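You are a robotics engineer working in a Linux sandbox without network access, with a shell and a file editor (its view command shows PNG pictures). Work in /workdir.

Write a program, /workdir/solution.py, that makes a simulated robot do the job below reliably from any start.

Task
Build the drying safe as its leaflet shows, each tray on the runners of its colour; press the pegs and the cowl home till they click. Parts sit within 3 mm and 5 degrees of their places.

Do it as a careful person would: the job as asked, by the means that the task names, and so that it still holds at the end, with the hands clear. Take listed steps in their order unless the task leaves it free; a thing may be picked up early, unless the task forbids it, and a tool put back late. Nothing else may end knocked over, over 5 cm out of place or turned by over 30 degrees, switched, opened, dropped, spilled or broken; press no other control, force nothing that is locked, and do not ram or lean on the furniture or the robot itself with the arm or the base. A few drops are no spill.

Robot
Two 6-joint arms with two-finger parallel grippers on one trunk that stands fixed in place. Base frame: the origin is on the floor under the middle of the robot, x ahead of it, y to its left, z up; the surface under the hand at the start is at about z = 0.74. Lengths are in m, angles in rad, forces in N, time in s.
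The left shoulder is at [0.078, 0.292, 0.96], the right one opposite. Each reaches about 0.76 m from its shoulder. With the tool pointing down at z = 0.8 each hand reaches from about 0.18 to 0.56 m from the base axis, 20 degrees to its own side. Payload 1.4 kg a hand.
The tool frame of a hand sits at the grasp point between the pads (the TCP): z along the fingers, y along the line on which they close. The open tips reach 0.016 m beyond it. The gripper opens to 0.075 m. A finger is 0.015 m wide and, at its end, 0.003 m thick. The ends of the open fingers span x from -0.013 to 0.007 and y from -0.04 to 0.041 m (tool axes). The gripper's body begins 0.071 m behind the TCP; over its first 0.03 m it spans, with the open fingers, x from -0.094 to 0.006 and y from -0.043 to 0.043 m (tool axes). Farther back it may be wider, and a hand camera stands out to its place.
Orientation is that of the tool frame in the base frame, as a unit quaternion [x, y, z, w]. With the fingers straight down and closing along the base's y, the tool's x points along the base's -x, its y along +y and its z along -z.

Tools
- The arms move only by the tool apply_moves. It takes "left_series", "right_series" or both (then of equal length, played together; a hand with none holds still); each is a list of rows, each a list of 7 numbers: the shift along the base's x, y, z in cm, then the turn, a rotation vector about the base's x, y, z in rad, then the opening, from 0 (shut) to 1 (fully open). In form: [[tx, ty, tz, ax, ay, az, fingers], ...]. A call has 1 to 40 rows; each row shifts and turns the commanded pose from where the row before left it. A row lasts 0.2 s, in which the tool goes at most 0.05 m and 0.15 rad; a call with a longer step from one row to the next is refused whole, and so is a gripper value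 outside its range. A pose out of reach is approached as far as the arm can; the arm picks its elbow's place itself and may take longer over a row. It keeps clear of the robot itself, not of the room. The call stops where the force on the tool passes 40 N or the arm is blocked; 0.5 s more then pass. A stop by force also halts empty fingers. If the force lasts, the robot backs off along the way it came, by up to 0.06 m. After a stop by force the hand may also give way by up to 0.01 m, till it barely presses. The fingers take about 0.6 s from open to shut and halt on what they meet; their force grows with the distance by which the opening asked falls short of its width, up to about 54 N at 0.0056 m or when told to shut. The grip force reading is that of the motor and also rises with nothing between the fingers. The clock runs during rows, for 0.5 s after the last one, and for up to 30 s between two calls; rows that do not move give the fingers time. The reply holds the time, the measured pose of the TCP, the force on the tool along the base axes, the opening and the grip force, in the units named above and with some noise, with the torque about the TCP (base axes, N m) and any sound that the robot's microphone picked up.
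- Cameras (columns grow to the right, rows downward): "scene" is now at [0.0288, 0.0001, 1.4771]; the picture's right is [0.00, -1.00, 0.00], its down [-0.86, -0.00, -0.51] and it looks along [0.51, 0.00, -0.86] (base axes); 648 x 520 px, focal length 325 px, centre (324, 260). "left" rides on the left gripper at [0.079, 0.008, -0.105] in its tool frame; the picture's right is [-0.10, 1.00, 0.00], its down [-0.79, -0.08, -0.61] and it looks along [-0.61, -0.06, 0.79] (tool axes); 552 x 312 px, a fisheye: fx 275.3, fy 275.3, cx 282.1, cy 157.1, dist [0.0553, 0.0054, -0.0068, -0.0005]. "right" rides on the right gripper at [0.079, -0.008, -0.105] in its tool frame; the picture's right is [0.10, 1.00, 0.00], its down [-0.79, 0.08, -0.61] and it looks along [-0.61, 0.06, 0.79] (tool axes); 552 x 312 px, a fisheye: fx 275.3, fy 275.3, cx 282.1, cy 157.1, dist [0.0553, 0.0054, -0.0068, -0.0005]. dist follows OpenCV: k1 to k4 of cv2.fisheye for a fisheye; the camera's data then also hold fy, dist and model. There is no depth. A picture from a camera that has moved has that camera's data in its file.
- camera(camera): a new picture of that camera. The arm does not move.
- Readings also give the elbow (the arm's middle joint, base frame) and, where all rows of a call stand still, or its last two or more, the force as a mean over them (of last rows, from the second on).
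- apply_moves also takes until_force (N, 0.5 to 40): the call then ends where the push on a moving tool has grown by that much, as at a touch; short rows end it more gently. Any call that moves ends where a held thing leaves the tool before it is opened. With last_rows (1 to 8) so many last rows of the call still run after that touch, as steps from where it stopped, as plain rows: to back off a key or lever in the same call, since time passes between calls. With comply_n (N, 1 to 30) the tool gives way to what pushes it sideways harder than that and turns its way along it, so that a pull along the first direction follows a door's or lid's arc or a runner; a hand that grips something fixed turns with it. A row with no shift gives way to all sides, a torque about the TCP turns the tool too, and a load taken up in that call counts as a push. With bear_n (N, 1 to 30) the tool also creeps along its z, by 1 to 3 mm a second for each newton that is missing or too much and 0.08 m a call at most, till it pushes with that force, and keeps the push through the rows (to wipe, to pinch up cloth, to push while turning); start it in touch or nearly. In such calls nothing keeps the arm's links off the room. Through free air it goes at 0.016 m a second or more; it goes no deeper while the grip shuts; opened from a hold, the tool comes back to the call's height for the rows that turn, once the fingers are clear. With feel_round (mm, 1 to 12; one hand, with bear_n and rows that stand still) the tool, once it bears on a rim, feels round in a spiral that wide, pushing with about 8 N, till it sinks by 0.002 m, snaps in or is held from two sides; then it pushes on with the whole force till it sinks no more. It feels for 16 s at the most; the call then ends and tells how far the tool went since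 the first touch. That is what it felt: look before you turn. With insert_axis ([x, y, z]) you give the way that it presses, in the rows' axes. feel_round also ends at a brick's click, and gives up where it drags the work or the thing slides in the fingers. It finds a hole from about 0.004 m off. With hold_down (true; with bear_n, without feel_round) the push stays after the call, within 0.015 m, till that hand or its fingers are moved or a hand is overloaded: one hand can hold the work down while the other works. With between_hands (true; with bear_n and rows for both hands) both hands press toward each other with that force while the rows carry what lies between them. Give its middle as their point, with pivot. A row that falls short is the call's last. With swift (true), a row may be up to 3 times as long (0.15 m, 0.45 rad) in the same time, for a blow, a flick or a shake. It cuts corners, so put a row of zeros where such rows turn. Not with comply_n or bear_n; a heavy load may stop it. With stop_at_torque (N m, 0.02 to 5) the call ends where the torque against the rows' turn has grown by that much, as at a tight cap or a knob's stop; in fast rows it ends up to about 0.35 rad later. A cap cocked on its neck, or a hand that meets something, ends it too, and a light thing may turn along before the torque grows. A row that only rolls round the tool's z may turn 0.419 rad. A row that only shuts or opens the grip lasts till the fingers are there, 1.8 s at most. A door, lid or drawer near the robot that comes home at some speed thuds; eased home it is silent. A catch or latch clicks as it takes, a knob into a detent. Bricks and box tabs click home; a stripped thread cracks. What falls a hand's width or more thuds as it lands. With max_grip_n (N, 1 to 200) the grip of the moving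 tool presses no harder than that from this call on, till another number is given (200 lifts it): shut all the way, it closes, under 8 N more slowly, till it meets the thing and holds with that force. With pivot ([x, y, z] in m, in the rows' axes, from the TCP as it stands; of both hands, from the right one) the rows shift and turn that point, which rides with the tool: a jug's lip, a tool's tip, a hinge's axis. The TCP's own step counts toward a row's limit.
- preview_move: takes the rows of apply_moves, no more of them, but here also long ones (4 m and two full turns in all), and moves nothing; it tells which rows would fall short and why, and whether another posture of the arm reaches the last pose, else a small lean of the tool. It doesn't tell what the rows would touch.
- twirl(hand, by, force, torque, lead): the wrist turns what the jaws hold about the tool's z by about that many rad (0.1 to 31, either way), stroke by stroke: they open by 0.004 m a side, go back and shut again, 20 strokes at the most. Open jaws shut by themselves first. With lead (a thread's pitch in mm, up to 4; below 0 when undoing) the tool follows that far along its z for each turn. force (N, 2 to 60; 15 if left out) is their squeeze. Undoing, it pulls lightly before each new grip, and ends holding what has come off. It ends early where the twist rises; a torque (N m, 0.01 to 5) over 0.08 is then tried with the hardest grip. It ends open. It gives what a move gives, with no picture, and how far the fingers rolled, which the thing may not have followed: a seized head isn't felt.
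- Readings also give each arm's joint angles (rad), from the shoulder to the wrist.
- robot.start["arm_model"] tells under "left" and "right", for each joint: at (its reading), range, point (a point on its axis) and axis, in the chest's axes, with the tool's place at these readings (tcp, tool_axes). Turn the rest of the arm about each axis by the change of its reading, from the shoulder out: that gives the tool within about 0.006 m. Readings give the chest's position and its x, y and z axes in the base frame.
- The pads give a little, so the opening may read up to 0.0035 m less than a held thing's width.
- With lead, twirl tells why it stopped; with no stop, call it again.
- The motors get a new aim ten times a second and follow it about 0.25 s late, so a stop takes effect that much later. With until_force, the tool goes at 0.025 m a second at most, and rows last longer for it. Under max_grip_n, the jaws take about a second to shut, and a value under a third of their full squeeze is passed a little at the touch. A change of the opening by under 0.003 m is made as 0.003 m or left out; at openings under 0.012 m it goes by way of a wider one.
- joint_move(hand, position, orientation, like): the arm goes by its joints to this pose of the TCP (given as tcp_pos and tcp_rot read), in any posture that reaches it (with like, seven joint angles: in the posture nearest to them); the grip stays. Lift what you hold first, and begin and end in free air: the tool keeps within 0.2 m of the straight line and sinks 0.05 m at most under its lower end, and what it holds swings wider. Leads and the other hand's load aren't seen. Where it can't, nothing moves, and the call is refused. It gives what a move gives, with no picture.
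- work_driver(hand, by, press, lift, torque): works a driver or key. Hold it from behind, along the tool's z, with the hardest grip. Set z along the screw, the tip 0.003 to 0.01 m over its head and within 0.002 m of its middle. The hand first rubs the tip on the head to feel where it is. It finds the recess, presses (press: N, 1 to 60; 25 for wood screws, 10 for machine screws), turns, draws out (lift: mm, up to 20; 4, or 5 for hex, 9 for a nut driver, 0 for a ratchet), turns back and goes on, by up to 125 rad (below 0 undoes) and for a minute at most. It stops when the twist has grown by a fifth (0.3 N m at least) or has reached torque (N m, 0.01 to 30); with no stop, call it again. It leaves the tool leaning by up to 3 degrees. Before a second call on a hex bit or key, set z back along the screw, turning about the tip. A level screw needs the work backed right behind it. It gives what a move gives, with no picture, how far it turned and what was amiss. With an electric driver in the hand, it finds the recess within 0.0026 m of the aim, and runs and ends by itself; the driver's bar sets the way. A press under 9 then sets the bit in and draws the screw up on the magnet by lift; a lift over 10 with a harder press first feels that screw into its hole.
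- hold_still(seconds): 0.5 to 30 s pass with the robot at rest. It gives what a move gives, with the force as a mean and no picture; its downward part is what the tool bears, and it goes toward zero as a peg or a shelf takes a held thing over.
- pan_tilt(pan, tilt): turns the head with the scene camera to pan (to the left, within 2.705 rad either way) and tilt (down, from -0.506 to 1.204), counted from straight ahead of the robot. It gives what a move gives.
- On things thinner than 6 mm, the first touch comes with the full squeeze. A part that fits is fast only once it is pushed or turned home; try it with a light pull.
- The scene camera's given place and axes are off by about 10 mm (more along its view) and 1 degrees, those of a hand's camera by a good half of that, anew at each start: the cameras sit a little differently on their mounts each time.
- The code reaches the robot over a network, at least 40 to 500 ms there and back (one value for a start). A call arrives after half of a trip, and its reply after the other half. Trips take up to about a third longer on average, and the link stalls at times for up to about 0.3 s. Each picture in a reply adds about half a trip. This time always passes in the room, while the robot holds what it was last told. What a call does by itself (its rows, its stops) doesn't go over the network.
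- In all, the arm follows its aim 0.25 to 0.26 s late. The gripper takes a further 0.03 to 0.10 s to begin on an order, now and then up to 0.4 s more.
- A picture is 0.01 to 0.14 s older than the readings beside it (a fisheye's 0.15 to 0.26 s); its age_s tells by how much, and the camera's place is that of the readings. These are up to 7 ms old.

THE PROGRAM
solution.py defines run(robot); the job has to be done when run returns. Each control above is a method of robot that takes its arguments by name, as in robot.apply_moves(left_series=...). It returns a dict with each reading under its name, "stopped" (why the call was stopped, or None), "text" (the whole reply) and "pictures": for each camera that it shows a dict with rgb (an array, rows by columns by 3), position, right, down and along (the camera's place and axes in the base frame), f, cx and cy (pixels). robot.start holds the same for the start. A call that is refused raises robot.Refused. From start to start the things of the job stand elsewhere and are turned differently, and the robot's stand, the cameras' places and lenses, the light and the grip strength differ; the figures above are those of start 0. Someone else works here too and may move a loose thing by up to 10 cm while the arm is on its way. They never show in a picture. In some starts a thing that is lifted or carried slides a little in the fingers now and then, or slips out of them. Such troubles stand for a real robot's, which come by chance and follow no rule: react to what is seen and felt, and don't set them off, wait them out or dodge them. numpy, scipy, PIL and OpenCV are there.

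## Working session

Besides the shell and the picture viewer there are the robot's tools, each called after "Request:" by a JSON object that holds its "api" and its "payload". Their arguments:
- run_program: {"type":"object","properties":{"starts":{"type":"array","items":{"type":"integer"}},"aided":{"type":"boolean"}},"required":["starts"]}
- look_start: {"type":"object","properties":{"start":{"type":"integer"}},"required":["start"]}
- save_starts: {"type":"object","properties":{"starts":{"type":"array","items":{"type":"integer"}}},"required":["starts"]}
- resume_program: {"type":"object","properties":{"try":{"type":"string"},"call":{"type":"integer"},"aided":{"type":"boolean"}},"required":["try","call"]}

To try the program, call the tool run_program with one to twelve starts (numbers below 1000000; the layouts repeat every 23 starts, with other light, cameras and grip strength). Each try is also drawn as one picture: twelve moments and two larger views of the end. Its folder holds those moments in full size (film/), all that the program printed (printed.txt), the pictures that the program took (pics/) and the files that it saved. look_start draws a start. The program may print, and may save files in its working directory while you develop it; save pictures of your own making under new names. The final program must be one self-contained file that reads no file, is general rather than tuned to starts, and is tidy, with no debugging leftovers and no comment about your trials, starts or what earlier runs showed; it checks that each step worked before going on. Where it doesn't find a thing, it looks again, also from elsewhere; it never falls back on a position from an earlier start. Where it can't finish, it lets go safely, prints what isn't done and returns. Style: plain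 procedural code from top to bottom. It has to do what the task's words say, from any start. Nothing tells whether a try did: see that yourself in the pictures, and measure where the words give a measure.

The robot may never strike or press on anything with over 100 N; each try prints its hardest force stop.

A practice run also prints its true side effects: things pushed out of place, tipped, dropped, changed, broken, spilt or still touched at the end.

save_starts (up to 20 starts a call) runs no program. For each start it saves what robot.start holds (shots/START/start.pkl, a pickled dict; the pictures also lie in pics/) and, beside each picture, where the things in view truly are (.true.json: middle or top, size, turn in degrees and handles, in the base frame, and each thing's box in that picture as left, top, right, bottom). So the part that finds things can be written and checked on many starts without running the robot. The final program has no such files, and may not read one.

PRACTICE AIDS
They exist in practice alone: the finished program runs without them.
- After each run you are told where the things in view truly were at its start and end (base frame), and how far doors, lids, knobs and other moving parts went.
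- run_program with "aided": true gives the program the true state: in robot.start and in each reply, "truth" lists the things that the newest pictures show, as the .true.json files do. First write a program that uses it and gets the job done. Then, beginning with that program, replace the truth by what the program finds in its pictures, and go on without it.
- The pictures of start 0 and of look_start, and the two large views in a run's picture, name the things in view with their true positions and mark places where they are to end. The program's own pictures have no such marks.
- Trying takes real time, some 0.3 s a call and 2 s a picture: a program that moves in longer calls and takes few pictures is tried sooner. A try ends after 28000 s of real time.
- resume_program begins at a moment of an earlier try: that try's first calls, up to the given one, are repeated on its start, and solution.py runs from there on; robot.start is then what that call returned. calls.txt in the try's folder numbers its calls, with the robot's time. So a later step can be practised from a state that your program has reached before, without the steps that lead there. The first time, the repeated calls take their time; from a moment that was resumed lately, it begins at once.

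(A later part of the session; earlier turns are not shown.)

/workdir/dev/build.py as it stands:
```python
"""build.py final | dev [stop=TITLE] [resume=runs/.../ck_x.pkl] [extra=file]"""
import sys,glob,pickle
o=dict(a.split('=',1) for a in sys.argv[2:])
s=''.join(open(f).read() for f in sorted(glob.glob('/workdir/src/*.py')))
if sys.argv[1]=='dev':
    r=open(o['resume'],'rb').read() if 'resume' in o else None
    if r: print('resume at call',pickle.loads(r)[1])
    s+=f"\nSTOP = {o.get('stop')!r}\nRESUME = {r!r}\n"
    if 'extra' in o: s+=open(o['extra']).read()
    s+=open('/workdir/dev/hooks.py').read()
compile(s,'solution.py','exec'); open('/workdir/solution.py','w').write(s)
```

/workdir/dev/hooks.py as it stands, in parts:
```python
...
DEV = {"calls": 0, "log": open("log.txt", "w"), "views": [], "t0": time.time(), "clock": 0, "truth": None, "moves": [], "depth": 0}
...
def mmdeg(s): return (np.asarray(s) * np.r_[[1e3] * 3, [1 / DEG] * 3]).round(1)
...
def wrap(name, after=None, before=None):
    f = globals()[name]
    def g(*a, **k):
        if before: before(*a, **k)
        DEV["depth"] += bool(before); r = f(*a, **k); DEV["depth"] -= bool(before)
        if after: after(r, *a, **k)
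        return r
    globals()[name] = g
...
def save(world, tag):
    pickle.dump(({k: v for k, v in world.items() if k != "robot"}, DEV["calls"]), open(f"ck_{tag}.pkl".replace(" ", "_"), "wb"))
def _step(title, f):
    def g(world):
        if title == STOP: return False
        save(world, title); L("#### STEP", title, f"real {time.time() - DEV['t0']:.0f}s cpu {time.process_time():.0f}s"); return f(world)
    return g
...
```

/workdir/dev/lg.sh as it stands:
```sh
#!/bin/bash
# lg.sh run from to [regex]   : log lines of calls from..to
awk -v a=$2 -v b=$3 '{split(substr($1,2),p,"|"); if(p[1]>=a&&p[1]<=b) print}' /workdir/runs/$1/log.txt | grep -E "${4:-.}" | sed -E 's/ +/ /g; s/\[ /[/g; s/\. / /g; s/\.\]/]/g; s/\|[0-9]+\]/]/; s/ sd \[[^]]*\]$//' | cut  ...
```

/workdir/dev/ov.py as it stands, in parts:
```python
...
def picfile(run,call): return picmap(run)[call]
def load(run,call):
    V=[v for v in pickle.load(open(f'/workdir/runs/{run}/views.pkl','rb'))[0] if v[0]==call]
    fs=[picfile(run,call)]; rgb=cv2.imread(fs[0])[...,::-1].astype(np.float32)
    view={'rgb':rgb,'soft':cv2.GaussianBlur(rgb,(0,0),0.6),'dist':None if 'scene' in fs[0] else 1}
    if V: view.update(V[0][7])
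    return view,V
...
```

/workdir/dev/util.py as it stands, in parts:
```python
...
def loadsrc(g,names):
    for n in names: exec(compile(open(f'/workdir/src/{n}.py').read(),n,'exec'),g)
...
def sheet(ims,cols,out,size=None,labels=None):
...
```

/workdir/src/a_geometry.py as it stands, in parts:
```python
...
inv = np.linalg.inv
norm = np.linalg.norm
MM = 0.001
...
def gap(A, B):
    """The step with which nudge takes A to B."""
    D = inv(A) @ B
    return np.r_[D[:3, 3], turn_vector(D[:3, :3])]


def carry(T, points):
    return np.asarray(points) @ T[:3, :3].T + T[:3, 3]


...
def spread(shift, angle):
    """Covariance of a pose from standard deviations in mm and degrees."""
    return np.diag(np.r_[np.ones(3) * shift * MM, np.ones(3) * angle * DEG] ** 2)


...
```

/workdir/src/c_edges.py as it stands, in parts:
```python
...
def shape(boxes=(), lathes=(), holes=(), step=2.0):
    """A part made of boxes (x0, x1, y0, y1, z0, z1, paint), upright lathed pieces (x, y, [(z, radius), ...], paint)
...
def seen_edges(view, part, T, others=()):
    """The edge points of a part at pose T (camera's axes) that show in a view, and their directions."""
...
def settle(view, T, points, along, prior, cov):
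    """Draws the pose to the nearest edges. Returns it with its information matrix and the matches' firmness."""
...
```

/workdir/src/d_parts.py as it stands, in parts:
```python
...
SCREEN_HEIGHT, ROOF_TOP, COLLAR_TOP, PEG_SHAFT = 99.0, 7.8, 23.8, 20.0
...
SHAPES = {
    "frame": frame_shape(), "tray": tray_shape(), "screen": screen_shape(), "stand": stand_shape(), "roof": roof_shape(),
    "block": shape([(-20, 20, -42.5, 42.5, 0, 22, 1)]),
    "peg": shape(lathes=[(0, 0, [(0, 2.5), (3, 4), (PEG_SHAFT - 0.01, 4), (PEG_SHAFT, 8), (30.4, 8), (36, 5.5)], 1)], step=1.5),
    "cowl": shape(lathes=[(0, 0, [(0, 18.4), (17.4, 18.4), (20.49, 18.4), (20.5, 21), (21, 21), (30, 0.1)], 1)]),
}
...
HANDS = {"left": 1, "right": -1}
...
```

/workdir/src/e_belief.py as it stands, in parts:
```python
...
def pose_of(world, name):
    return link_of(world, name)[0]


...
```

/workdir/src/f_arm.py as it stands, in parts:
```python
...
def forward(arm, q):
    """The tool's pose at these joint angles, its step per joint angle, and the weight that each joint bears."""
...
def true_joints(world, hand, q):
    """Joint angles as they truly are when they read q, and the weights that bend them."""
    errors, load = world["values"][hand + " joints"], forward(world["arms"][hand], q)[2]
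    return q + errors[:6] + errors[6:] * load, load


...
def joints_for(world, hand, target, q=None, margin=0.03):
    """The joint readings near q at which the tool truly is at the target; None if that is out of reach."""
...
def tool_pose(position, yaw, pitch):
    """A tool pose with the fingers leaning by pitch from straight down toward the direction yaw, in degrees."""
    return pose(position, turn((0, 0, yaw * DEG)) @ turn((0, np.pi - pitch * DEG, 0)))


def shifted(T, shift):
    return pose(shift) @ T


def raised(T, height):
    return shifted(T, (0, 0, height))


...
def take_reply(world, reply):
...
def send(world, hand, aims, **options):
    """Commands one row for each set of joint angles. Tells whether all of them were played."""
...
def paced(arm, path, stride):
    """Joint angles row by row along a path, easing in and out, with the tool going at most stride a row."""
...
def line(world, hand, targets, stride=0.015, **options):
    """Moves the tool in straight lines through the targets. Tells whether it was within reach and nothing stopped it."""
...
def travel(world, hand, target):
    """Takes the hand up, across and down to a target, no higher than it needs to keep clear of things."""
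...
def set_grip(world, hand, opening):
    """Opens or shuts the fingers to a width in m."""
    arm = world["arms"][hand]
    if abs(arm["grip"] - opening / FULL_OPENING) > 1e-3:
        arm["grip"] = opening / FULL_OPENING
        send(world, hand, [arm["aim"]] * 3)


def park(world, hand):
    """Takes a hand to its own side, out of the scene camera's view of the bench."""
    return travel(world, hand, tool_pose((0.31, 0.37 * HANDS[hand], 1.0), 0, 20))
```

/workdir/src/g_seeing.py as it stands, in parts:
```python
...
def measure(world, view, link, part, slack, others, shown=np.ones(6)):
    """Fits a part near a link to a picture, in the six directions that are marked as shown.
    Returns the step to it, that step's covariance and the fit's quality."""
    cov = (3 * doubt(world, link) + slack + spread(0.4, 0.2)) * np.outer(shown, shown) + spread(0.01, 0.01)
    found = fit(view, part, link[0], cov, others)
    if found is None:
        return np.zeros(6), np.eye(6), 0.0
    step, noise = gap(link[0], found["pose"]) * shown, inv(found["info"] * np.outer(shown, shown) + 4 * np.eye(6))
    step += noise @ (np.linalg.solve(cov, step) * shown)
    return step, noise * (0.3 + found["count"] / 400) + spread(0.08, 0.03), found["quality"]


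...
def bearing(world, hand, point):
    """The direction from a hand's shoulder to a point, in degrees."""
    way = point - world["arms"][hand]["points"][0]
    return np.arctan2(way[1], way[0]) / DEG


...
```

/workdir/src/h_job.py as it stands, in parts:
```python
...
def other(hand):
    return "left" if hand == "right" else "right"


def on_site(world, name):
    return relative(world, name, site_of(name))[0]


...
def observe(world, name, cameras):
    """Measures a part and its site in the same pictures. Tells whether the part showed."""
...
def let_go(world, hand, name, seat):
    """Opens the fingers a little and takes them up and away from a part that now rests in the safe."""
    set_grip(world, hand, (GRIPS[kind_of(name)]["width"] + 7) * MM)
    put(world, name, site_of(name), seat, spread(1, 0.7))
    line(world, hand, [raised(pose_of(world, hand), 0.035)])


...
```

View /workdir/out/a.png

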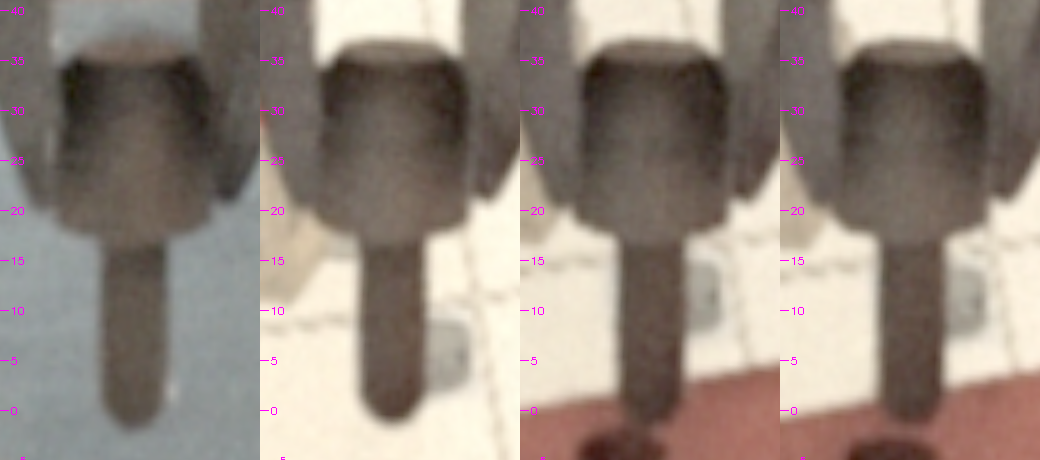

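```bash
cd /workdir/dev; export OMP_NUM_THREADS=1; cat > t14.py <<'E'
from ov import *
loadsrc(globals(),['a_geometry','c_edges','d_parts'])
from scipy.optimize import minimize
def mk(p):
    rs,ls,ch,rt,tl,tr,rh=p
    return shape(lathes=[(0,0,[(0,tr),(tl,rs),(ls-0.01,rs),(ls,rh),(36-ch,rh),(36,rt)],1)],step=1.0)
D=[]
for c in (417,423,428,431,441,444,427,435,452,453):
    view,V=load('011_start2',c); v=[v for v in V if 'peg' in v[2]][0]
    D.append([c,view,v[3],[(SHAPES['roof'],u[4]) for u in V if u[2]=='roof']])
def score(p,show=False):
    part=mk(p); s=0
    for c,view,T,oth in D:
        pts,al=seen_edges(view,part,T,oth)
        T2,info,w,r=settle(view,T,pts,al,T,spread(2,2)); s+=w.mean()
        if show: print(c,round(w.mean(),2),(gap(T,T2)*1e3)[:3])
    return s/len(D)
p=np.array([3.4,20.5,2.2,6,2,2.3,7.9])
for it in range(3):
    for k,st in enumerate((0.1,0.4,0.4,0.3,0.5,0.3,0.1)):
        sc=[(score(p+np.eye(7)[k]*st*j),j) for j in (-2,-1,0,1,2)]; p=p+np.eye(7)[k]*st*max(sc)[1]
    print(p,max(sc))
score(p,True)
E
python t14.py
```

```text
[ 3.4 19.7  3.   5.4  1.5  2.6  7.7] (np.float64(0.6119606588016467), -2)
[ 3.4 19.7  3.8  5.4  1.   2.6  7.6] (np.float64(0.622240009975262), -1)
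[ 3.4 19.7  3.   5.4  1.   2.6  7.6] (np.float64(0.6236285069522587), 0)
417 0.65 [ 1.64 -0.04 -0.19]
423 0.75 [ 1.75 -0.6  -0.89]
428 0.71 [ 2.07 -0.51 -0.84]
431 0.69 [ 2.04 -0.45 -0.79]
441 0.72 [ 1.35 -0.37 -0.65]
444 0.68 [ 1.2  -0.43 -0.61]
427 0.5 [-0.28  0.93  0.41]
435 0.51 [-0.18 -0.06  0.76]
452 0.43 [ 1.43 -0.92  2.21]
453 0.61 [-1.15 -1.17  1.58]
```

```bash
cd /workdir/dev; export OMP_NUM_THREADS=1; cat > t12.py <<'E'
from ov import *
loadsrc(globals(),['a_geometry','c_edges','d_parts','e_belief','f_arm','g_seeing','h_job'])
w,_=pickle.load(open(f'/workdir/runs/011_start2/ck_end.pkl','rb'))
V,M=pickle.load(open(f'/workdir/runs/011_start2/views.pkl','rb'))
q=M[-2][3]; arm=w['arms']['left']; print(q)
def show(q,point):
    T,jac,_=forward(arm,q); R=T[:3,:3]; J=np.vstack([R@jac[:3],R@jac[3:]]); C=J@np.diag(1/STIFFNESS)@J.T
    r=point-T[:3,3]
    for F in ((0,0,-1),):
        F=np.array(F,float); W=np.r_[F,np.cross(r,F)]; print('dq/N',J.T@W/STIFFNESS*1e3,'twist/N',C@W*1e3)
    K=inv(C[:3,:3]); print('pure z, free rot: F per mm',K@[0,0,-1e-3]); print('fixed rot',inv(C)@[0,0,-1e-3,0,0,0])
T=forward(arm,q)[0]; show(q,T[:3,3]+[0.009,0,-0.018])
for pitch in (0,15,25,35,42,55,70,90):
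    for p in ((0.594,0.017),(0.459,-0.117),(0.527,-0.05)):
      for hand in HANDS:
        arm=w['arms'][hand]
        q=joints_for(w,hand,tool_pose((*p,0.895),bearing(w,hand,np.r_[p,0]),pitch))
        if q is not None:
            T,jac,_=forward(arm,q); R=T[:3,:3]; J=np.vstack([R@jac[:3],R@jac[3:]]); C=J@np.diag(1/STIFFNESS)@J.T
            print(pitch,p,hand,'elbow',q[2].round(2),(C@[0,0,-1,0,0,0]*1e3).round(1))
E
python t12.py; grep -rn "blocked" /workdir/runs/*/printed.txt /workdir/runs/*/log.txt | cut -c1-200 | head
```

```text
[0.53 0.82 1.14 0.41 1.74 0.2 ]
dq/N [ 0.    7.33  4.91 14.33 -1.66  0.08] twist/N [-4.02  2.05 -8.09 12.43 23.49 -1.1 ]
pure z, free rot: F per mm [ 0.2  -0.1  -0.25]
fixed rot [-1.42  0.88 -0.74 -0.22 -0.42 -0.05]
0 (0.459, -0.117) right elbow 0.79 [ 0.3  0.1 -2.9 -1.4  2.3  0. ]
15 (0.459, -0.117) right elbow 1.34 [-1.4 -0.7 -3.  -4.3  8.8  0. ]
25 (0.459, -0.117) right elbow 1.62 [-2.5 -1.2 -3.6 -6.3 13.1 -0. ]
25 (0.527, -0.05) right elbow 0.96 [-2.4 -1.3 -4.7 -7.7 13.9 -0. ]
35 (0.594, 0.017) left elbow 0.81 [-3.3  1.8 -7.2 11.3 20.3 -0. ]
35 (0.459, -0.117) left elbow 1.07 [-2.6  2.9 -6.9 17.1 15.4 -0. ]
35 (0.459, -0.117) right elbow 1.86 [-3.5 -1.6 -4.5 -8.1 17.1  0. ]
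35 (0.527, -0.05) left elbow 1.03 [-3.1  2.4 -6.9 14.3 18.1 -0. ]
35 (0.527, -0.05) right elbow 1.34 [-3.3 -1.8 -5.7 -9.8 17.8 -0. ]
42 (0.594, 0.017) left elbow 1.12 [-3.8  2.1 -8.1 12.7 22.8 -0. ]
42 (0.594, 0.017) right elbow 0.77 [ -3.5  -2.1  -7.8 -12.7  21.1  -0. ]
42 (0.459, -0.117) left elbow 1.32 [-2.9  3.3 -7.7 19.2 17.3 -0. ]
42 (0.459, -0.117) right elbow 2.01 [-4.  -1.9 -5.2 -9.3 19.8  0. ]
42 (0.527, -0.05) left elbow 1.28 [-3.4  2.7 -7.8 16.  20.3 -0. ]
42 (0.527, -0.05) right elbow 1.54 [ -3.8  -2.1  -6.4 -11.1  20.4   0. ]
55 (0.594, 0.017) left elbow 1.51 [-4.1  2.3 -9.7 14.8 26.7 -0. ]
55 (0.594, 0.017) right elbow 1.29 [ -4.1  -2.5  -9.5 -15.2  25.3   0. ]
55 (0.459, -0.117) left elbow 1.66 [-3.1  3.5 -9.3 22.5 20.2 -0.1]
55 (0.459, -0.117) right elbow 2.26 [ -4.4  -2.1  -6.7 -11.3  24.    0.1]
55 (0.527, -0.05) left elbow 1.63 [-3.7  2.9 -9.3 18.8 23.8 -0.1]
55 (0.527, -0.05) right elbow 1.84 [ -4.3  -2.3  -7.9 -13.4  24.6   0. ]
70 (0.594, 0.017) left elbow 1.8 [ -3.6   2.  -11.1  16.7  29.9  -0. ]
70 (0.594, 0.017) right elbow 1.62 [ -3.9  -2.3 -11.1 -17.4  28.8   0. ]
70 (0.459, -0.117) left elbow 1.94 [ -2.8   3.1 -10.7  25.2  22.6  -0.1]
70 (0.459, -0.117) right elbow 2.5 [ -4.1  -1.9  -8.2 -13.1  27.6   0.1]
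70 (0.527, -0.05) left elbow 1.91 [ -3.3   2.6 -10.8  21.1  26.6  -0.1]
70 (0.527, -0.05) right elbow 2.1 [ -4.   -2.2  -9.5 -15.4  28.1   0.1]
90 (0.594, 0.017) left elbow 1.98 [ -2.    1.1 -11.9  17.8  31.6   0. ]
90 (0.594, 0.017) right elbow 1.81 [ -2.5  -1.5 -12.3 -18.9  31.3   0. ]
90 (0.459, -0.117) left elbow 2.11 [ -1.4   1.6 -11.4  26.8  23.8   0. ]
90 (0.527, -0.05) left elbow 2.08 [ -1.7   1.4 -11.5  22.4  28.    0. ]
90 (0.527, -0.05) right elbow 2.26 [ -2.5  -1.4 -10.5 -16.7  30.4   0. ]
/workdir/runs/011_start2/log.txt:80:[448|687]    TEXT ['stopped in row 8 (left hand): the arm was blocked; the commanded pose is now the measured one']
```

```bash
cd /workdir; python - <<'E'
def sub(f,a,b,n=1):
    s=open(f).read(); assert s.count(a)>=1,(f,a); open(f,'w').write(s.replace(a,b) if n==0 else s.replace(a,b,n))
sub('src/d_parts.py','[(0, 2.5), (3, 4), (PEG_SHAFT - 0.01, 4), (PEG_SHAFT, 8), (30.4, 8), (36, 5.5)]','[(0, 2.5), (1.3, 3.45), (PEG_SHAFT - 0.01, 3.45), (PEG_SHAFT, 7.7), (33, 7.7), (36, 5.4)]')
sub('src/g_seeing.py','''    return step, noise * (0.3 + found["count"] / 400) + spread(0.08, 0.03), found["quality"]
''','''    stretch = np.r_[inv(link[0])[:3, 3], 0, 0, 0] * 0.5 * MM / norm(np.ptp(part["points"], axis=0))
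    return step, noise * (0.3 + found["count"] / 400) + np.outer(stretch, stretch) + spread(0.08, 0.03), found["quality"]
''')
sub('dev/hooks.py','def _step(title, f):','''wrap("press_home", None, lambda world, hand, name, *a: save(world, "press " + name))
def _step(title, f):''')
E
cat > dev/x1.py <<'E'
def raw(world, hand, rows, **k):
    r = world["robot"].apply_moves(**{hand + "_series": rows}, **k); take_reply(world, r)
    print(k, r["clock"], r[hand + "_tcp_pos"], "F", r[hand + "_ft_force"], "M", r[hand + "_moment"], r["stopped"], {a: b for a, b in r.items() if "sound" in a or "heard" in a})
    return r
def press_home(world, hand, name, clicks):
    for f in (8, 16, 24, 30):
        try: r = raw(world, hand, [[0] * 7] * 15, bear_n=f, insert_axis=[0, 0, -1])
        except Exception as e: print("refused", e); r = raw(world, hand, [[0] * 7] * 15, bear_n=f, insert_axis=[0, 0, -1], feel_round=1)
        print([x for x in r["text"].split("\n") if not x.startswith(("left_", "right_", "chest", "head", "clock"))])
        observe(world, name, [other(hand)]); print(on_site(world, name)[:3, 3] * 1e3)
        if world["clicks"] > clicks: break
    raise SystemExit
E
python dev/build.py dev resume=runs/010_start2/ck_end.pkl extra=dev/x1.py
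```

```text
resume at call 404
```

Request:
{"api": "resume_program", "payload": {"try": "010_start2", "call": 404}}

```text
start 2: the program ran to its end; ended at 695 s after 48 calls; force stops 0; side effects: safe peg2 is still touched; picture: runs/012_start2/film.png
truly, at the start (base frame, m): mesh screen middle [0.53, -0.216, 0.799], turned 16.0 degrees; mesh screen middle [0.54, -0.251, 0.799], turned 16.0 degrees; mesh screen middle [0.55, -0.285, 0.799], turned 16.0 degrees; mesh screen middle [0.56, -0.32, 0.799], turned 16.0 degrees; root drying tray middle [0.518, 0.147, 0.751], turned -93.0 degrees; leaf drying tray middle [0.326, 0.3, 0.751], turned -94.0 degrees; flower drying tray middle [0.349, 0.096, 0.751], turned -97.0 degrees; safe roof middle [0.377, -0.258, 0.757], turned -90.0 degrees; roof peg middle [0.495, 0.352, 0.76], turned -122.0 degrees; roof peg middle [0.47, 0.311, 0.76], turned -122.0 degrees; vent cowl middle [0.689, 0.18, 0.755], turned -64.0 degrees; peg block middle [0.482, 0.331, 0.751], turned -122.0 degrees; top board middle [0.537, -0.62, 0.76], turned 0.0 degrees; screen stand middle [0.545, -0.268, 0.758], turned -74.0 degrees; corrugated card middle [0.537, -0.706, 0.756], turned 0.0 degrees
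truly, at the end (base frame, m): mesh screen middle [0.526, 0.016, 0.803], turned 0.0 degrees; mesh screen middle [0.526, -0.117, 0.803], turned 0.0 degrees; mesh screen middle [0.461, -0.051, 0.803], turned 90.0 degrees; root drying tray middle [0.528, -0.051, 0.775], turned -90.0 degrees; leaf drying tray middle [0.528, -0.051, 0.805], turned -90.0 degrees; safe roof middle [0.527, -0.05, 0.871], turned -90.0 degrees; roof peg middle [0.495, 0.352, 0.76], turned -122.0 degrees; roof peg middle [0.597, 0.016, 0.865], turned -150.0 degrees; vent cowl middle [0.689, 0.18, 0.755], turned -64.0 degrees; drying safe leaflet middle [0.768, -0.155, 0.873], turned -92.0 degrees; screen stand middle [0.545, -0.268, 0.758], turned -74.0 degrees; peg block middle [0.482, 0.332, 0.751], turned -122.0 degrees
{'bear_n': 8, 'insert_axis': [0, 0, -1]} 682.0 [0.5848, 0.0113, 0.8953] F [-3.4, 1.5, 8.4] M [0.05, 0.17, 0.02] None {}
["left joints allow a turn about the tool's z of: [0.349, -1.745]"]
[69.2 67.  -5.7]
{'bear_n': 16, 'insert_axis': [0, 0, -1]} 686.2 [0.5885, 0.0101, 0.8919] F [-9.2, 5.4, 15.8] M [0.11, 0.17, 0.04] None {}
["left joints allow a turn about the tool's z of: [0.175, -1.745]"]
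[68.6 67.5 -5.9]
{'bear_n': 24, 'insert_axis': [0, 0, -1]} 690.3 [0.5891, 0.0091, 0.8895] F [-16.7, 6.8, 22.5] M [0.2, 0.15, 0.03] None {}
["left joints allow a turn about the tool's z of: [0.349, -1.745]"]
[69.3 67.  -8. ]
{'bear_n': 30, 'insert_axis': [0, 0, -1]} 694.5 [0.5921, 0.0072, 0.8778] F [-22.1, 10.0, 27.6] M [0.24, 0.13, 0.01] None {}
["left joints allow a turn about the tool's z of: [0.524, -1.745]"]
[ 73.5  65.7 -19.9]
```

```bash
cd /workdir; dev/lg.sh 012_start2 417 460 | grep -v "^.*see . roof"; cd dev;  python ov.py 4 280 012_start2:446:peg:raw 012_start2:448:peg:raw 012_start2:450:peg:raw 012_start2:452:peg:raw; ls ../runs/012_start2
```

```text
[417] see l 1 peg OK q0.71 chi2 [0 0.2 0.6 0.3 -1.9 0.4]
[417] =lift True
[417] =take True
[417] bring_over
[418] move r [304 -365 996] by [-224.5 -316.4 74.4] err [0.6 2.4 -1.3 -0.3 -0.5 -0.1] F [1.1 -0.5 0.3] op43.4
[419] move l [584 11 928] by [120.1 -299.4 101 ] err [0.7 -0.7 0.4 -0.2 -0.6 0.2] F [-2 1.3 -0.3] op14.3
[419] set_grip right 0.075
[421] move r [550 -74 933] by [245.3 288.2 -62.2] err [-1.2 -1.9 0.9 0 -0.1 -0.3] F [-1.8 -0.5 0.8] op75.0
[422] see r 1 peg OK q0.78 chi6 [-0.7 4.2 -0.1 0.9 1.5 0.1]
[422] =observe True 1 peg [67.9 66.5 26.7 0.2 0.1 -16.5]
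[423] see l 1 peg OK q0.78 chi1 [1.2 -0.2 -0.6 -0.3 0.4 0 ]
[423] =observe True 1 peg [68.4 67.5 26.4 0.1 0.2 -16.4]
[423] =bring_over True
[423] lower_in
[423] align
[424] move l [584 10 914] by [-1 -0.1 -14.6] err [-1.3 -0.7 -2.3 0.1 0.3 0 ] F [2.3 -1.9 -0.3] op14.3
[425] move l [584 11 914] by [1.4 0.9 2.3] err [-0.5 -0.4 -0.6 0.1 0 0 ] F [-0.4 0.1 -0.6] op14.3
[426] see r 1 peg OK q0.76 chi8 [-0.5 0.8 -1.4 -2.2 1.8 0 ]
[427] see l 1 peg OK q0.71 chi4 [2.2 -0.2 -0.7 0.1 -0.7 0 ]
[427] =observe True 1 peg [66.6 66.6 10.7 0.1 0.3 -16.6]
[428] move l [584 11 914] by [0.7 1 1.1] err [0.1 -0.2 -0.9 -0 0.1 0.1] F [2.2 -1.5 -0.4] op14.3
[429] see r 1 peg OK q0.76 chi7 [-0.2 1.3 -1.4 -0.3 0.5 -0.1]
[430] see l 1 peg OK q0.72 chi3 [1.9 -0.2 -0.7 -0.2 -0.6 -0 ]
[430] =observe True 1 peg [67 66.6 10.6 -0.1 0.1 -16.6]
[431] move l [585 12 915] by [0.4 0.9 1.2] err [-0.5 -0.1 -1.5 0 0.2 0.1] F [0.3 0.1 -0.5] op14.3
[432] move l [585 12 915] by [0.5 0.1 1.5] err [0.7 -1.1 0.4 -0.2 -0.2 0.1] F [1 -0.9 -0.4] op14.3
[433] move l [585 12 915] by [-0.7 1.1 -0.4] err [-0.1 -0.2 0.7 -0.2 -0 0.2] F [0 -0.8 -0.1] op14.3
[434] see r 1 peg OK q0.84 chi3 [-0.1 0.1 0.5 2.6 0.3 -0 ]
[435] see l 1 peg OK q0.76 chi1 [1.1 -0.1 -0.6 -0.1 -0 -0 ]
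[435] =observe True 1 peg [67.2 66.7 12.9 -0.1 0 -16.5]
[436] move l [585 12 914] by [0.3 0.7 -1.1] err [-0.4 -0.9 0.9 -0.1 0 0.1] F [0.5 -0.5 0.9] op14.3
[437] move l [585 12 914] by [0.4 0.9 -0.9] err [-0.3 -1.2 1.3 -0 -0.1 -0 ] F [-0.7 -0.1 0.4] op14.3
[438] move l [585 12 914] by [0.3 1.2 -1.3] err [-0.3 -1.2 1.3 -0 -0 -0 ] F [-0.1 0.4 -0.2] op14.3
[439] see r 1 peg OK q0.83 chi23 [1.1 4.1 -0.8 1.1 -0.1 0 ]
[440] see l 1 peg OK q0.77 chi1 [1 -0.1 -0.6 -0.3 0 0.1]
[440] =observe True 1 peg [67.4 66.4 13.2 -0 -0.1 -16.6]
[440] =align True [0.3 -1.1 1.4 -0 -0.1 -0 ] 1.8
[441] move l [585 12 904] by [0.1 1 -11.5] err [0.7 -0.2 1 -0.1 -0.4 0 ] F [0.2 -1.5 1.1] op14.3
[441] =advance 1.0 [1 0.1 1 0.1 -0.4 0 ]
[442] see r 1 peg OK q0.86 chi1 [0.2 0.5 0.8 4.1 -0.5 -0 ]
[443] see l 1 peg OK q0.76 chi2 [0.6 -0.1 -0.5 -0.3 0.1 -0 ]
[443] =observe True 1 peg [68.5 67 2.9 -0.1 -0.4 -16.6]
[443] =lower_in True
[444] move l [585 12 890] by [-0.7 0.2 -15.1] err [0.4 -1.1 12.8 -0.2 -0.7 -0 ] F [-0.9 0.1 4.3] op14.3
[444] =advance 12.8 [1.3 -1.1 12.7 0 -0.8 -0 ]
[444] press_home
[446] see r 1 peg OK q0.77 chi17 [1.7 10.4 -0.9 6.5 -0.6 -0 ]
[446] =observe True 1 peg [69.2 67 -5.7 -0.3 -1.4 -16.6]
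[448] see r 1 peg OK q0.70 chi65 [-3.5 3.9 3.2 6.2 6.9 0.1]
[448] =observe True 1 peg [68.6 67.5 -5.9 0.6 3.5 -15.9]
[450] see r 1 peg OK q0.68 chi6 [0.2 -0.1 1.5 3.4 -3.5 0.1]
[450] =observe True 1 peg [69.3 67 -8 0.6 1.4 -16 ]
[452] see r 1 peg NO q0.00 chi0 [0 0 0 0 0 0]
[452] =observe False 1 peg [73.5 65.7 -19.9 1.5 0.1 -15.8]
calls.txt
ck_back_peg.pkl
ck_press_1._peg.pkl
film
film.png
log.txt
pics
printed.txt
solution.py
views.pkl
```

View /workdir/out/a.png

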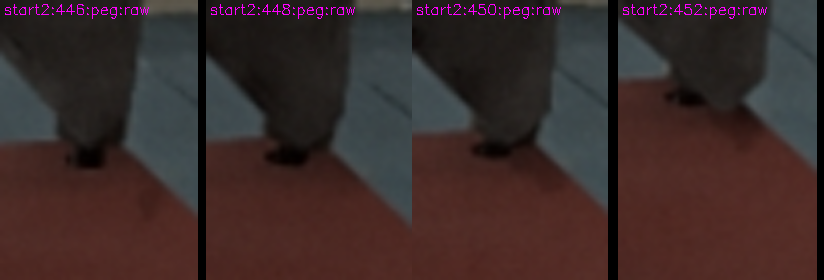

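```bash
cd /workdir; cat > dev/x1.py <<'E'
def raw(world, hand, rows, **k):
    r = world["robot"].apply_moves(**{hand + "_series": rows}, **k); take_reply(world, r)
    print(k, r["clock"], r[hand + "_tcp_pos"], "F", r[hand + "_ft_force"], "M", r[hand + "_moment"], r["stopped"], [x for x in r["text"].split("\n") if not x.startswith(("left", "right", "chest", "head p", "clock"))])
    return r
def build(world):
    hand, name = "left", "1. peg"
    for f in (6, 12, 18, 24, 30):
        r = raw(world, hand, [[0] * 7] * 25, bear_n=f, insert_axis=[0, 0, -1], comply_n=1)
        observe(world, name, [other(hand)]); print(on_site(world, name)[:3, 3] * 1e3)
        if world["clicks"]: break
    raw(world, hand, [[0] * 7] * 3)
E
python dev/build.py dev resume=runs/012_start2/ck_press_1._peg.pkl extra=dev/x1.py
```

```text
resume at call 444
```

Request:
{"api": "resume_program", "payload": {"try": "012_start2", "call": 444}}

```text
start 2: the program ran to its end; ended at 711 s after 11 calls; force stops 0; side effects: safe peg2 is still touched; picture: runs/013_start2/film.png
truly, at the start (base frame, m): mesh screen middle [0.53, -0.216, 0.799], turned 16.0 degrees; mesh screen middle [0.54, -0.251, 0.799], turned 16.0 degrees; mesh screen middle [0.55, -0.285, 0.799], turned 16.0 degrees; mesh screen middle [0.56, -0.32, 0.799], turned 16.0 degrees; root drying tray middle [0.518, 0.147, 0.751], turned -93.0 degrees; leaf drying tray middle [0.326, 0.3, 0.751], turned -94.0 degrees; flower drying tray middle [0.349, 0.096, 0.751], turned -97.0 degrees; safe roof middle [0.377, -0.258, 0.757], turned -90.0 degrees; roof peg middle [0.495, 0.352, 0.76], turned -122.0 degrees; roof peg middle [0.47, 0.311, 0.76], turned -122.0 degrees; vent cowl middle [0.689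, 0.18, 0.755], turned -64.0 degrees; peg block middle [0.482, 0.331, 0.751], turned -122.0 degrees; top board middle [0.537, -0.62, 0.76], turned 0.0 degrees; screen stand middle [0.545, -0.268, 0.758], turned -74.0 degrees; corrugated card middle [0.537, -0.706, 0.756], turned 0.0 degrees
truly, at the end (base frame, m): mesh screen middle [0.526, 0.016, 0.803], turned 0.0 degrees; mesh screen middle [0.526, -0.117, 0.803], turned 0.0 degrees; mesh screen middle [0.461, -0.051, 0.803], turned 90.0 degrees; root drying tray middle [0.528, -0.051, 0.775], turned -90.0 degrees; leaf drying tray middle [0.528, -0.051, 0.805], turned -90.0 degrees; flower drying tray middle [0.528, -0.049, 0.835], turned -90.0 degrees; safe roof middle [0.528, -0.05, 0.871], turned -90.0 degrees; roof peg middle [0.495, 0.352, 0.76], turned -122.0 degrees; roof peg middle [0.597, 0.018, 0.865], turned -152.0 degrees; vent cowl middle [0.689, 0.18, 0.755], turned -64.0 degrees; drying safe leaflet middle [0.768, -0.155, 0.873], turned -92.0 degrees; screen stand middle [0.545, -0.268, 0.758], turned -74.0 degrees; peg block middle [0.482, 0.332, 0.751], turned -122.0 degrees
{'bear_n': 6, 'insert_axis': [0, 0, -1], 'comply_n': 1} 684.0 [0.5846, 0.0109, 0.9012] F [-3.8, 1.3, 7.0] M [0.11, 0.15, -0.01] None []
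[68.8 66.4  0.1]
{'bear_n': 12, 'insert_axis': [0, 0, -1], 'comply_n': 1} 690.2 [0.587, 0.0098, 0.8926] F [-6.4, 3.7, 11.4] M [0.08, 0.16, 0.0] None []
[69.2 66.3 -5.3]
{'bear_n': 18, 'insert_axis': [0, 0, -1], 'comply_n': 1} 696.4 [0.5836, 0.0085, 0.8902] F [-8.5, 3.9, 15.6] M [0.1, 0.08, 0.0] None []
[66.7 64.3 -5. ]
{'bear_n': 24, 'insert_axis': [0, 0, -1], 'comply_n': 1} 703.0 [0.5824, 0.0128, 0.8932] F [-2.2, 1.6, 1.6] M [0.08, -0.04, -0.01] stopped in row 25 (left hand): the arm was blocked; the commanded pose is now the measured one ['stops so far: 1', 'stopped in row 25 (left hand): the arm was blocked; the commanded pose is now the measured one']
[78.5 63.1 -1.1]
{'bear_n': 30, 'insert_axis': [0, 0, -1], 'comply_n': 1} 709.2 [0.5794, 0.0121, 0.8876] F [-1.2, 0.5, 9.4] M [0.09, -0.09, 0.0] None ['stops so far: 1']
[81.5 59.7 -3.5]
{} 711.0 [0.5794, 0.0122, 0.8876] F [-1.2, 0.3, 8.6] M [0.1, -0.11, 0.02] None ['stops so far: 1']
```

```bash
cd /workdir; ls runs/005_start0/pics | head -40; ls runs/004_start0/pics | head; cat dev/crop.py
```

```text
000_left.json
000_left.png
000_right.json
000_right.png
000_scene.json
000_scene.png
005_right.json
005_right.png
007_right.json
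007_right.png
009_right.json
009_right.png
012_right.json
012_right.png
014_right.json
014_right.png
016_right.json
016_right.png
019_right.json
019_right.png
020_scene.json
020_scene.png
022_right.json
022_right.png
025_right.json
025_right.png
027_right.json
027_right.png
030_right.json
030_right.png
032_right.json
032_right.png
035_right.json
035_right.png
037_right.json
037_right.png
039_right.json
039_right.png
042_right.json
042_right.png
000_left.json
000_left.png
000_right.json
000_right.png
000_scene.json
000_scene.png
002_left.json
002_left.png
004_left.json
004_left.png
import sys
from PIL import Image
f,l,t,r,b,s,o=sys.argv[1],*map(int,sys.argv[2:7]),sys.argv[7]
im=Image.open(f).crop((l,t,r,b)); im=im.resize((im.width*s,im.height*s),Image.LANCZOS); im.save(o)
```

```bash
cd /workdir/dev; export OMP_NUM_THREADS=1; cat > t12.py <<'E'
from ov import *
ims=[]
for run,c in (('011_start2',453),('011_start2',423),('010_start1',271),('010_start1',275)):
    ims.append(cv2.imread(picfile(run,c))[::-1,::-1,::-1])
sheet(ims,2,'/workdir/out/a.png')
E
python t12.py
```

```text
(no output)
```

View /workdir/out/a.png

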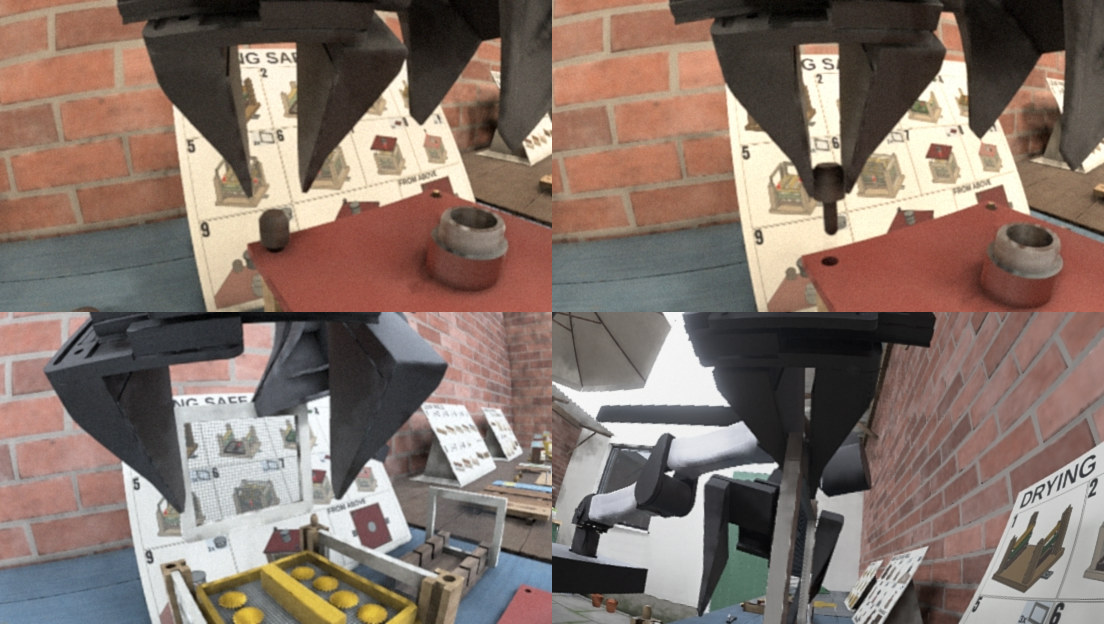

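```bash
cd /workdir; cat > dev/x1.py <<'E'
def pulse(world, hand, point, force):
    arm, T = world["arms"][hand], pose_of(world, hand)
    local = T[:3, :3].T @ force
    jac = forward(arm, true_joints(world, hand, arm["q"])[0])[1]
    bend = jac.T @ np.r_[local, np.cross(carry(inv(T), point), local)] / STIFFNESS
    rest = arm["q"] + arm["lag"][:6]
    aim = rest + bend + np.clip(bend / 0.01, -1, 1) * arm["lag"][6:]
    down = paced(arm, np.linspace(arm["aim"], aim, 6), 0.028)[1:]; up = paced(arm, np.linspace(aim, rest, 6), 0.032)[1:]
    ok = send(world, hand, [*down, aim, aim, aim, *up, rest])
    r = DEV["reply"]
    print(force, len(down), len(up), ok, r[hand + "_tcp_pos"], "F", r[hand + "_ft_force"], r[hand + "_opening"], [x for x in r["text"].split("\n") if not x.startswith(("left", "right", "chest", "head p", "clock"))])
def build(world):
    hand, name = "left", "1. peg"
    for f in (10, 14, 18, 22, 26, 30, 35):
        pulse(world, hand, carry(pose_of(world, name), (0, 0, 0.02)), np.array((0, 0, -f)))
        observe(world, name, [other(hand)]); print(on_site(world, name)[:3, 3] * 1e3)
        if world["clicks"]: break
E
python dev/build.py dev resume=runs/012_start2/ck_press_1._peg.pkl extra=dev/x1.py
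```

```text
resume at call 444
```

Request:
{"api": "resume_program", "payload": {"try": "012_start2", "call": 444}}

```text
start 2: the program ran to its end; ended at 712 s after 14 calls; force stops 0; side effects: safe peg2 is still touched; picture: runs/014_start2/film.png
truly, at the start (base frame, m): mesh screen middle [0.53, -0.216, 0.799], turned 16.0 degrees; mesh screen middle [0.54, -0.251, 0.799], turned 16.0 degrees; mesh screen middle [0.55, -0.285, 0.799], turned 16.0 degrees; mesh screen middle [0.56, -0.32, 0.799], turned 16.0 degrees; root drying tray middle [0.518, 0.147, 0.751], turned -93.0 degrees; leaf drying tray middle [0.326, 0.3, 0.751], turned -94.0 degrees; flower drying tray middle [0.349, 0.096, 0.751], turned -97.0 degrees; safe roof middle [0.377, -0.258, 0.757], turned -90.0 degrees; roof peg middle [0.495, 0.352, 0.76], turned -122.0 degrees; roof peg middle [0.47, 0.311, 0.76], turned -122.0 degrees; vent cowl middle [0.689, 0.18, 0.755], turned -64.0 degrees; peg block middle [0.482, 0.331, 0.751], turned -122.0 degrees; top board middle [0.537, -0.62, 0.76], turned 0.0 degrees; screen stand middle [0.545, -0.268, 0.758], turned -74.0 degrees; corrugated card middle [0.537, -0.706, 0.756], turned 0.0 degrees
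truly, at the end (base frame, m): mesh screen middle [0.526, 0.016, 0.803], turned 0.0 degrees; mesh screen middle [0.526, -0.117, 0.803], turned 0.0 degrees; mesh screen middle [0.461, -0.051, 0.803], turned 90.0 degrees; root drying tray middle [0.528, -0.051, 0.775], turned -90.0 degrees; leaf drying tray middle [0.528, -0.051, 0.805], turned -90.0 degrees; safe roof middle [0.527, -0.05, 0.871], turned -90.0 degrees; roof peg middle [0.495, 0.352, 0.76], turned -122.0 degrees; roof peg middle [0.595, 0.017, 0.86], turned -140.0 degrees; vent cowl middle [0.689, 0.18, 0.755], turned -64.0 degrees; drying safe leaflet middle [0.768, -0.155, 0.873], turned -92.0 degrees; screen stand middle [0.545, -0.268, 0.758], turned -74.0 degrees; peg block middle [0.482, 0.332, 0.751], turned -122.0 degrees
[  0   0 -10] 5 5 True [0.5838, 0.0098, 0.8971] F [-1.1, 0.6, -2.2] 0.0143 []
[67.5 65.2 -4.9]
[  0   0 -14] 7 6 True [0.584, 0.0108, 0.8963] F [-2.2, 2.1, -4.3] 0.0143 []
[68.  66.2 -5.6]
[  0   0 -18] 9 8 True [0.5838, 0.0107, 0.8957] F [0.9, 0.1, -0.1] 0.0143 []
[68.  66.  -6.2]
[  0   0 -22] 10 9 True [0.5833, 0.01, 0.8951] F [-0.8, 0.3, -1.9] 0.0143 []
[67.9 65.6 -6.2]
[  0   0 -26] 12 10 True [0.5838, 0.0102, 0.8911] F [-0.2, 1.3, -3.7] 0.0143 ['heard: snap']
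[ 68.4  65.5 -11.1]
[  0   0 -30] 13 11 False [0.5829, 0.0088, 0.8889] F [-5.6, 3.2, 2.9] 0.0143 ['stops so far: 1', 'stopped in row 15 (left hand): the arm was blocked; the commanded pose is now the measured one']
[ 67.7  64.  -13.2]
[  0   0 -35] 15 13 False [0.5834, 0.009, 0.8888] F [-4.5, 2.8, 3.4] 0.0143 ['stops so far: 2', 'stopped in row 12 (left hand): the arm was blocked; the commanded pose is now the measured one']
[ 66.   66.3 -13.4]
```

```bash
cd /workdir
cat > dev/x1.py <<'E'
def ramp(world, hand, point, force, n):
    arm, T = world["arms"][hand], pose_of(world, hand)
    local = T[:3, :3].T @ force
    jac = forward(arm, true_joints(world, hand, arm["q"])[0])[1]
    bend = jac.T @ np.r_[local, np.cross(carry(inv(T), point), local)] / STIFFNESS
    rest = arm["q"] + arm["lag"][:6]
    aims = np.linspace(rest, rest + bend, n + 1)[1:]
    ok = send(world, hand, list(aims))
    r = DEV["reply"]; import re
    m = re.search(r"row (\d+)", r["stopped"] or ""); k = int(m.group(1)) if m else n
    print(hand, n, "row", k, "N", force[2] * k / n, "dq", (bend * k / n).round(2).tolist(), "d", mmdeg(gap(forward(arm, rest)[0], forward(arm, aims[k - 1])[0])), round(norm(gap(forward(arm, rest)[0], forward(arm, aims[k - 1])[0])[:3]), 3), r["stopped"], r[hand + "_ft_force"])
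def build(world):
    hand, name = "left", "1. peg"
    print(world["robot"].preview_move(left_series=[[0, 0, 1, 0, 0, 0, 0]]))
    let_go(world, hand, name, on_site(world, name))
    for hand, xy, pitch, n in (("left", (40, 66), 30, 38), ("left", (40, 66), 60, 38), ("left", (40, 66), 60, 14), ("right", (-66, -45), 8, 38), ("right", (-66, -45), 40, 38)):
        park(world, other(hand)); set_grip(world, hand, 0)
        p = carry(pose_of(world, "roof"), np.array([*xy, 8]) * MM)
        T = tool_pose((0, 0, 0), bearing(world, hand, p), pitch); T = shifted(T, p - carry(T, (0.006, 0, 0.016)))
        print(travel(world, hand, raised(T, 0.02)), world["arms"][hand]["q"].round(2).tolist()); line(world, hand, [raised(T, -0.004)], 0.004, free=False)
        ramp(world, hand, p, np.array([0, 0, -45.0]), n)
        line(world, hand, [raised(T, 0.03)], free=False); print("after", mmdeg(gap(raised(T, 0.03), pose_of(world, hand))))
        P = forward(world["arms"][hand], world["arms"][hand]["q"])[0]
        r = world["robot"].joint_move(hand=hand, position=P[:3, 3].tolist(), orientation=Rotation.from_matrix(P[:3, :3]).as_quat().tolist())
        world["arms"][hand]["aim"] = world["arms"][hand]["q"]; take_reply(world, r)
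        line(world, hand, [raised(T, 0.04)], free=False); print("resync", mmdeg(gap(raised(T, 0.04), pose_of(world, hand))))
E
python dev/build.py dev resume=runs/012_start2/ck_press_1._peg.pkl extra=dev/x1.py
```

```text
resume at call 444
```

Request:
{"api": "resume_program", "payload": {"try": "012_start2", "call": 444}}

```text
start 2: the program ran to its end; ended at 784 s after 40 calls; force stops 0; side effects: none; picture: runs/015_start2/film.png
truly, at the start (base frame, m): mesh screen middle [0.53, -0.216, 0.799], turned 16.0 degrees; mesh screen middle [0.54, -0.251, 0.799], turned 16.0 degrees; mesh screen middle [0.55, -0.285, 0.799], turned 16.0 degrees; mesh screen middle [0.56, -0.32, 0.799], turned 16.0 degrees; root drying tray middle [0.518, 0.147, 0.751], turned -93.0 degrees; leaf drying tray middle [0.326, 0.3, 0.751], turned -94.0 degrees; flower drying tray middle [0.349, 0.096, 0.751], turned -97.0 degrees; safe roof middle [0.377, -0.258, 0.757], turned -90.0 degrees; roof peg middle [0.495, 0.352, 0.76], turned -122.0 degrees; roof peg middle [0.47, 0.311, 0.76], turned -122.0 degrees; vent cowl middle [0.689, 0.18, 0.755], turned -64.0 degrees; peg block middle [0.482, 0.331, 0.751], turned -122.0 degrees; top board middle [0.537, -0.62, 0.76], turned 0.0 degrees; screen stand middle [0.545, -0.268, 0.758], turned -74.0 degrees; corrugated card middle [0.537, -0.706, 0.756], turned 0.0 degrees
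truly, at the end (base frame, m): mesh screen middle [0.526, 0.016, 0.803], turned 0.0 degrees; mesh screen middle [0.526, -0.117, 0.803], turned 0.0 degrees; mesh screen middle [0.461, -0.051, 0.803], turned 90.0 degrees; root drying tray middle [0.528, -0.051, 0.775], turned -90.0 degrees; leaf drying tray middle [0.528, -0.051, 0.805], turned -90.0 degrees; flower drying tray middle [0.528, -0.049, 0.835], turned -90.0 degrees; safe roof middle [0.526, -0.051, 0.871], turned -90.0 degrees; roof peg middle [0.495, 0.352, 0.76], turned -122.0 degrees; roof peg middle [0.595, 0.017, 0.873], turned -140.0 degrees; vent cowl middle [0.689, 0.18, 0.755], turned -64.0 degrees; screen stand middle [0.545, -0.268, 0.758], turned -74.0 degrees; peg block middle [0.482, 0.332, 0.751], turned -122.0 degrees; hopper lid middle [0.412, 0.515, 0.749], turned -90.0 degrees; drying safe leaflet middle [0.768, -0.155, 0.873], turned -92.0 degrees; spacer ring middle [0.512, 0.505, 0.744], turned -90.0 degrees; mill crank middle [0.347, 0.613, 0.753], turned -82.0 degrees
{'stopped': None, 'text': 'every row is in reach', 'every row is in reach': '', 'pictures': {}}
True [0.53, 0.95, 0.79, 0.83, 1.59, 0.02]
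left 38 row 28 N -33.1578947368421 dq [0.0, 0.23, 0.14, 0.28, -0.01, 0.0] d [207.1  -0.1  50.   -0.3  37.3   0.6] 0.213 stopped in row 28 (left hand): the arm was blocked (hand on something outside); the commanded pose is now the measured one [-2.4, 2.6, -0.4]
after [15.4 -2.6 11.5  0.2  2.9  0.2]
resync [-3.9 -1.2 -3.5 -0.1 -0.5  0.1]
True [0.53, 0.56, 1.78, -0.31, 1.59, 0.02]
left 38 row 27 N -31.973684210526315 dq [0.0, 0.22, 0.16, 0.63, -0.01, -0.0] d [ 287.9    8.6 -125.7   -0.9   57.8    1.8] 0.314 stopped in row 27 (left hand): the arm was blocked (hand on something outside); the commanded pose is now the measured one [-5.1, 2.8, 5.6]
after [25.2  1.5  5.2 -0.3  5.  -0.1]
resync [ 4.7  1.4  1.4 -0.3  0.6 -0.1]
True [0.53, 0.56, 1.78, -0.29, 1.59, 0.02]
left 14 row 12 N -38.57142857142857 dq [0.0, 0.27, 0.19, 0.76, -0.01, -0.0] d [ 323.1   10.8 -173.7   -1.1   69.7    2.2] 0.367 stopped in row 12 (left hand): the arm was blocked (hand on something outside); the commanded pose is now the measured one [-3.2, 2.8, 4.6]
after [21.7  4.1  5.  -0.5  5.  -0.1]
resync [-0.4  1.2  1.  -0.3 -0.1 -0.2]
True [0.46, 0.89, 0.86, 1.28, 1.56, 0.02]
right 38 row 34 N -40.26315789473684 dq [0.0, 0.22, 0.12, -0.06, 0.01, -0.0] d [ 65.4  -3.  109.8   0.8  16.1  -0.1] 0.128 stopped in row 34 (right hand): the arm was blocked (hand on something outside); the commanded pose is now the measured one [3.5, 1.1, 6.4]
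after [ 8.1 -3.6  9.8  0.3  1.5  0.2]
resync [ 4.1 -3.8  3.8  0.2  0.8  0.4]
True [0.46, 0.31, 1.93, 0.24, 1.58, 0.04]
right 38 row 34 N -40.26315789473684 dq [0.0, 0.22, 0.18, 0.51, 0.01, -0.01] d [246.2 -10.3 -56.4   1.9  52.1  -1.5] 0.253 stopped in row 34 (right hand): the arm was blocked (hand on something outside); the commanded pose is now the measured one [-1.0, -0.5, 1.5]
after [23.8 -7.3 -0.1  0.7  4.7  0.2]
resync [-2.4 -3.4 -1.1  0.3 -0.4  0.4]
```

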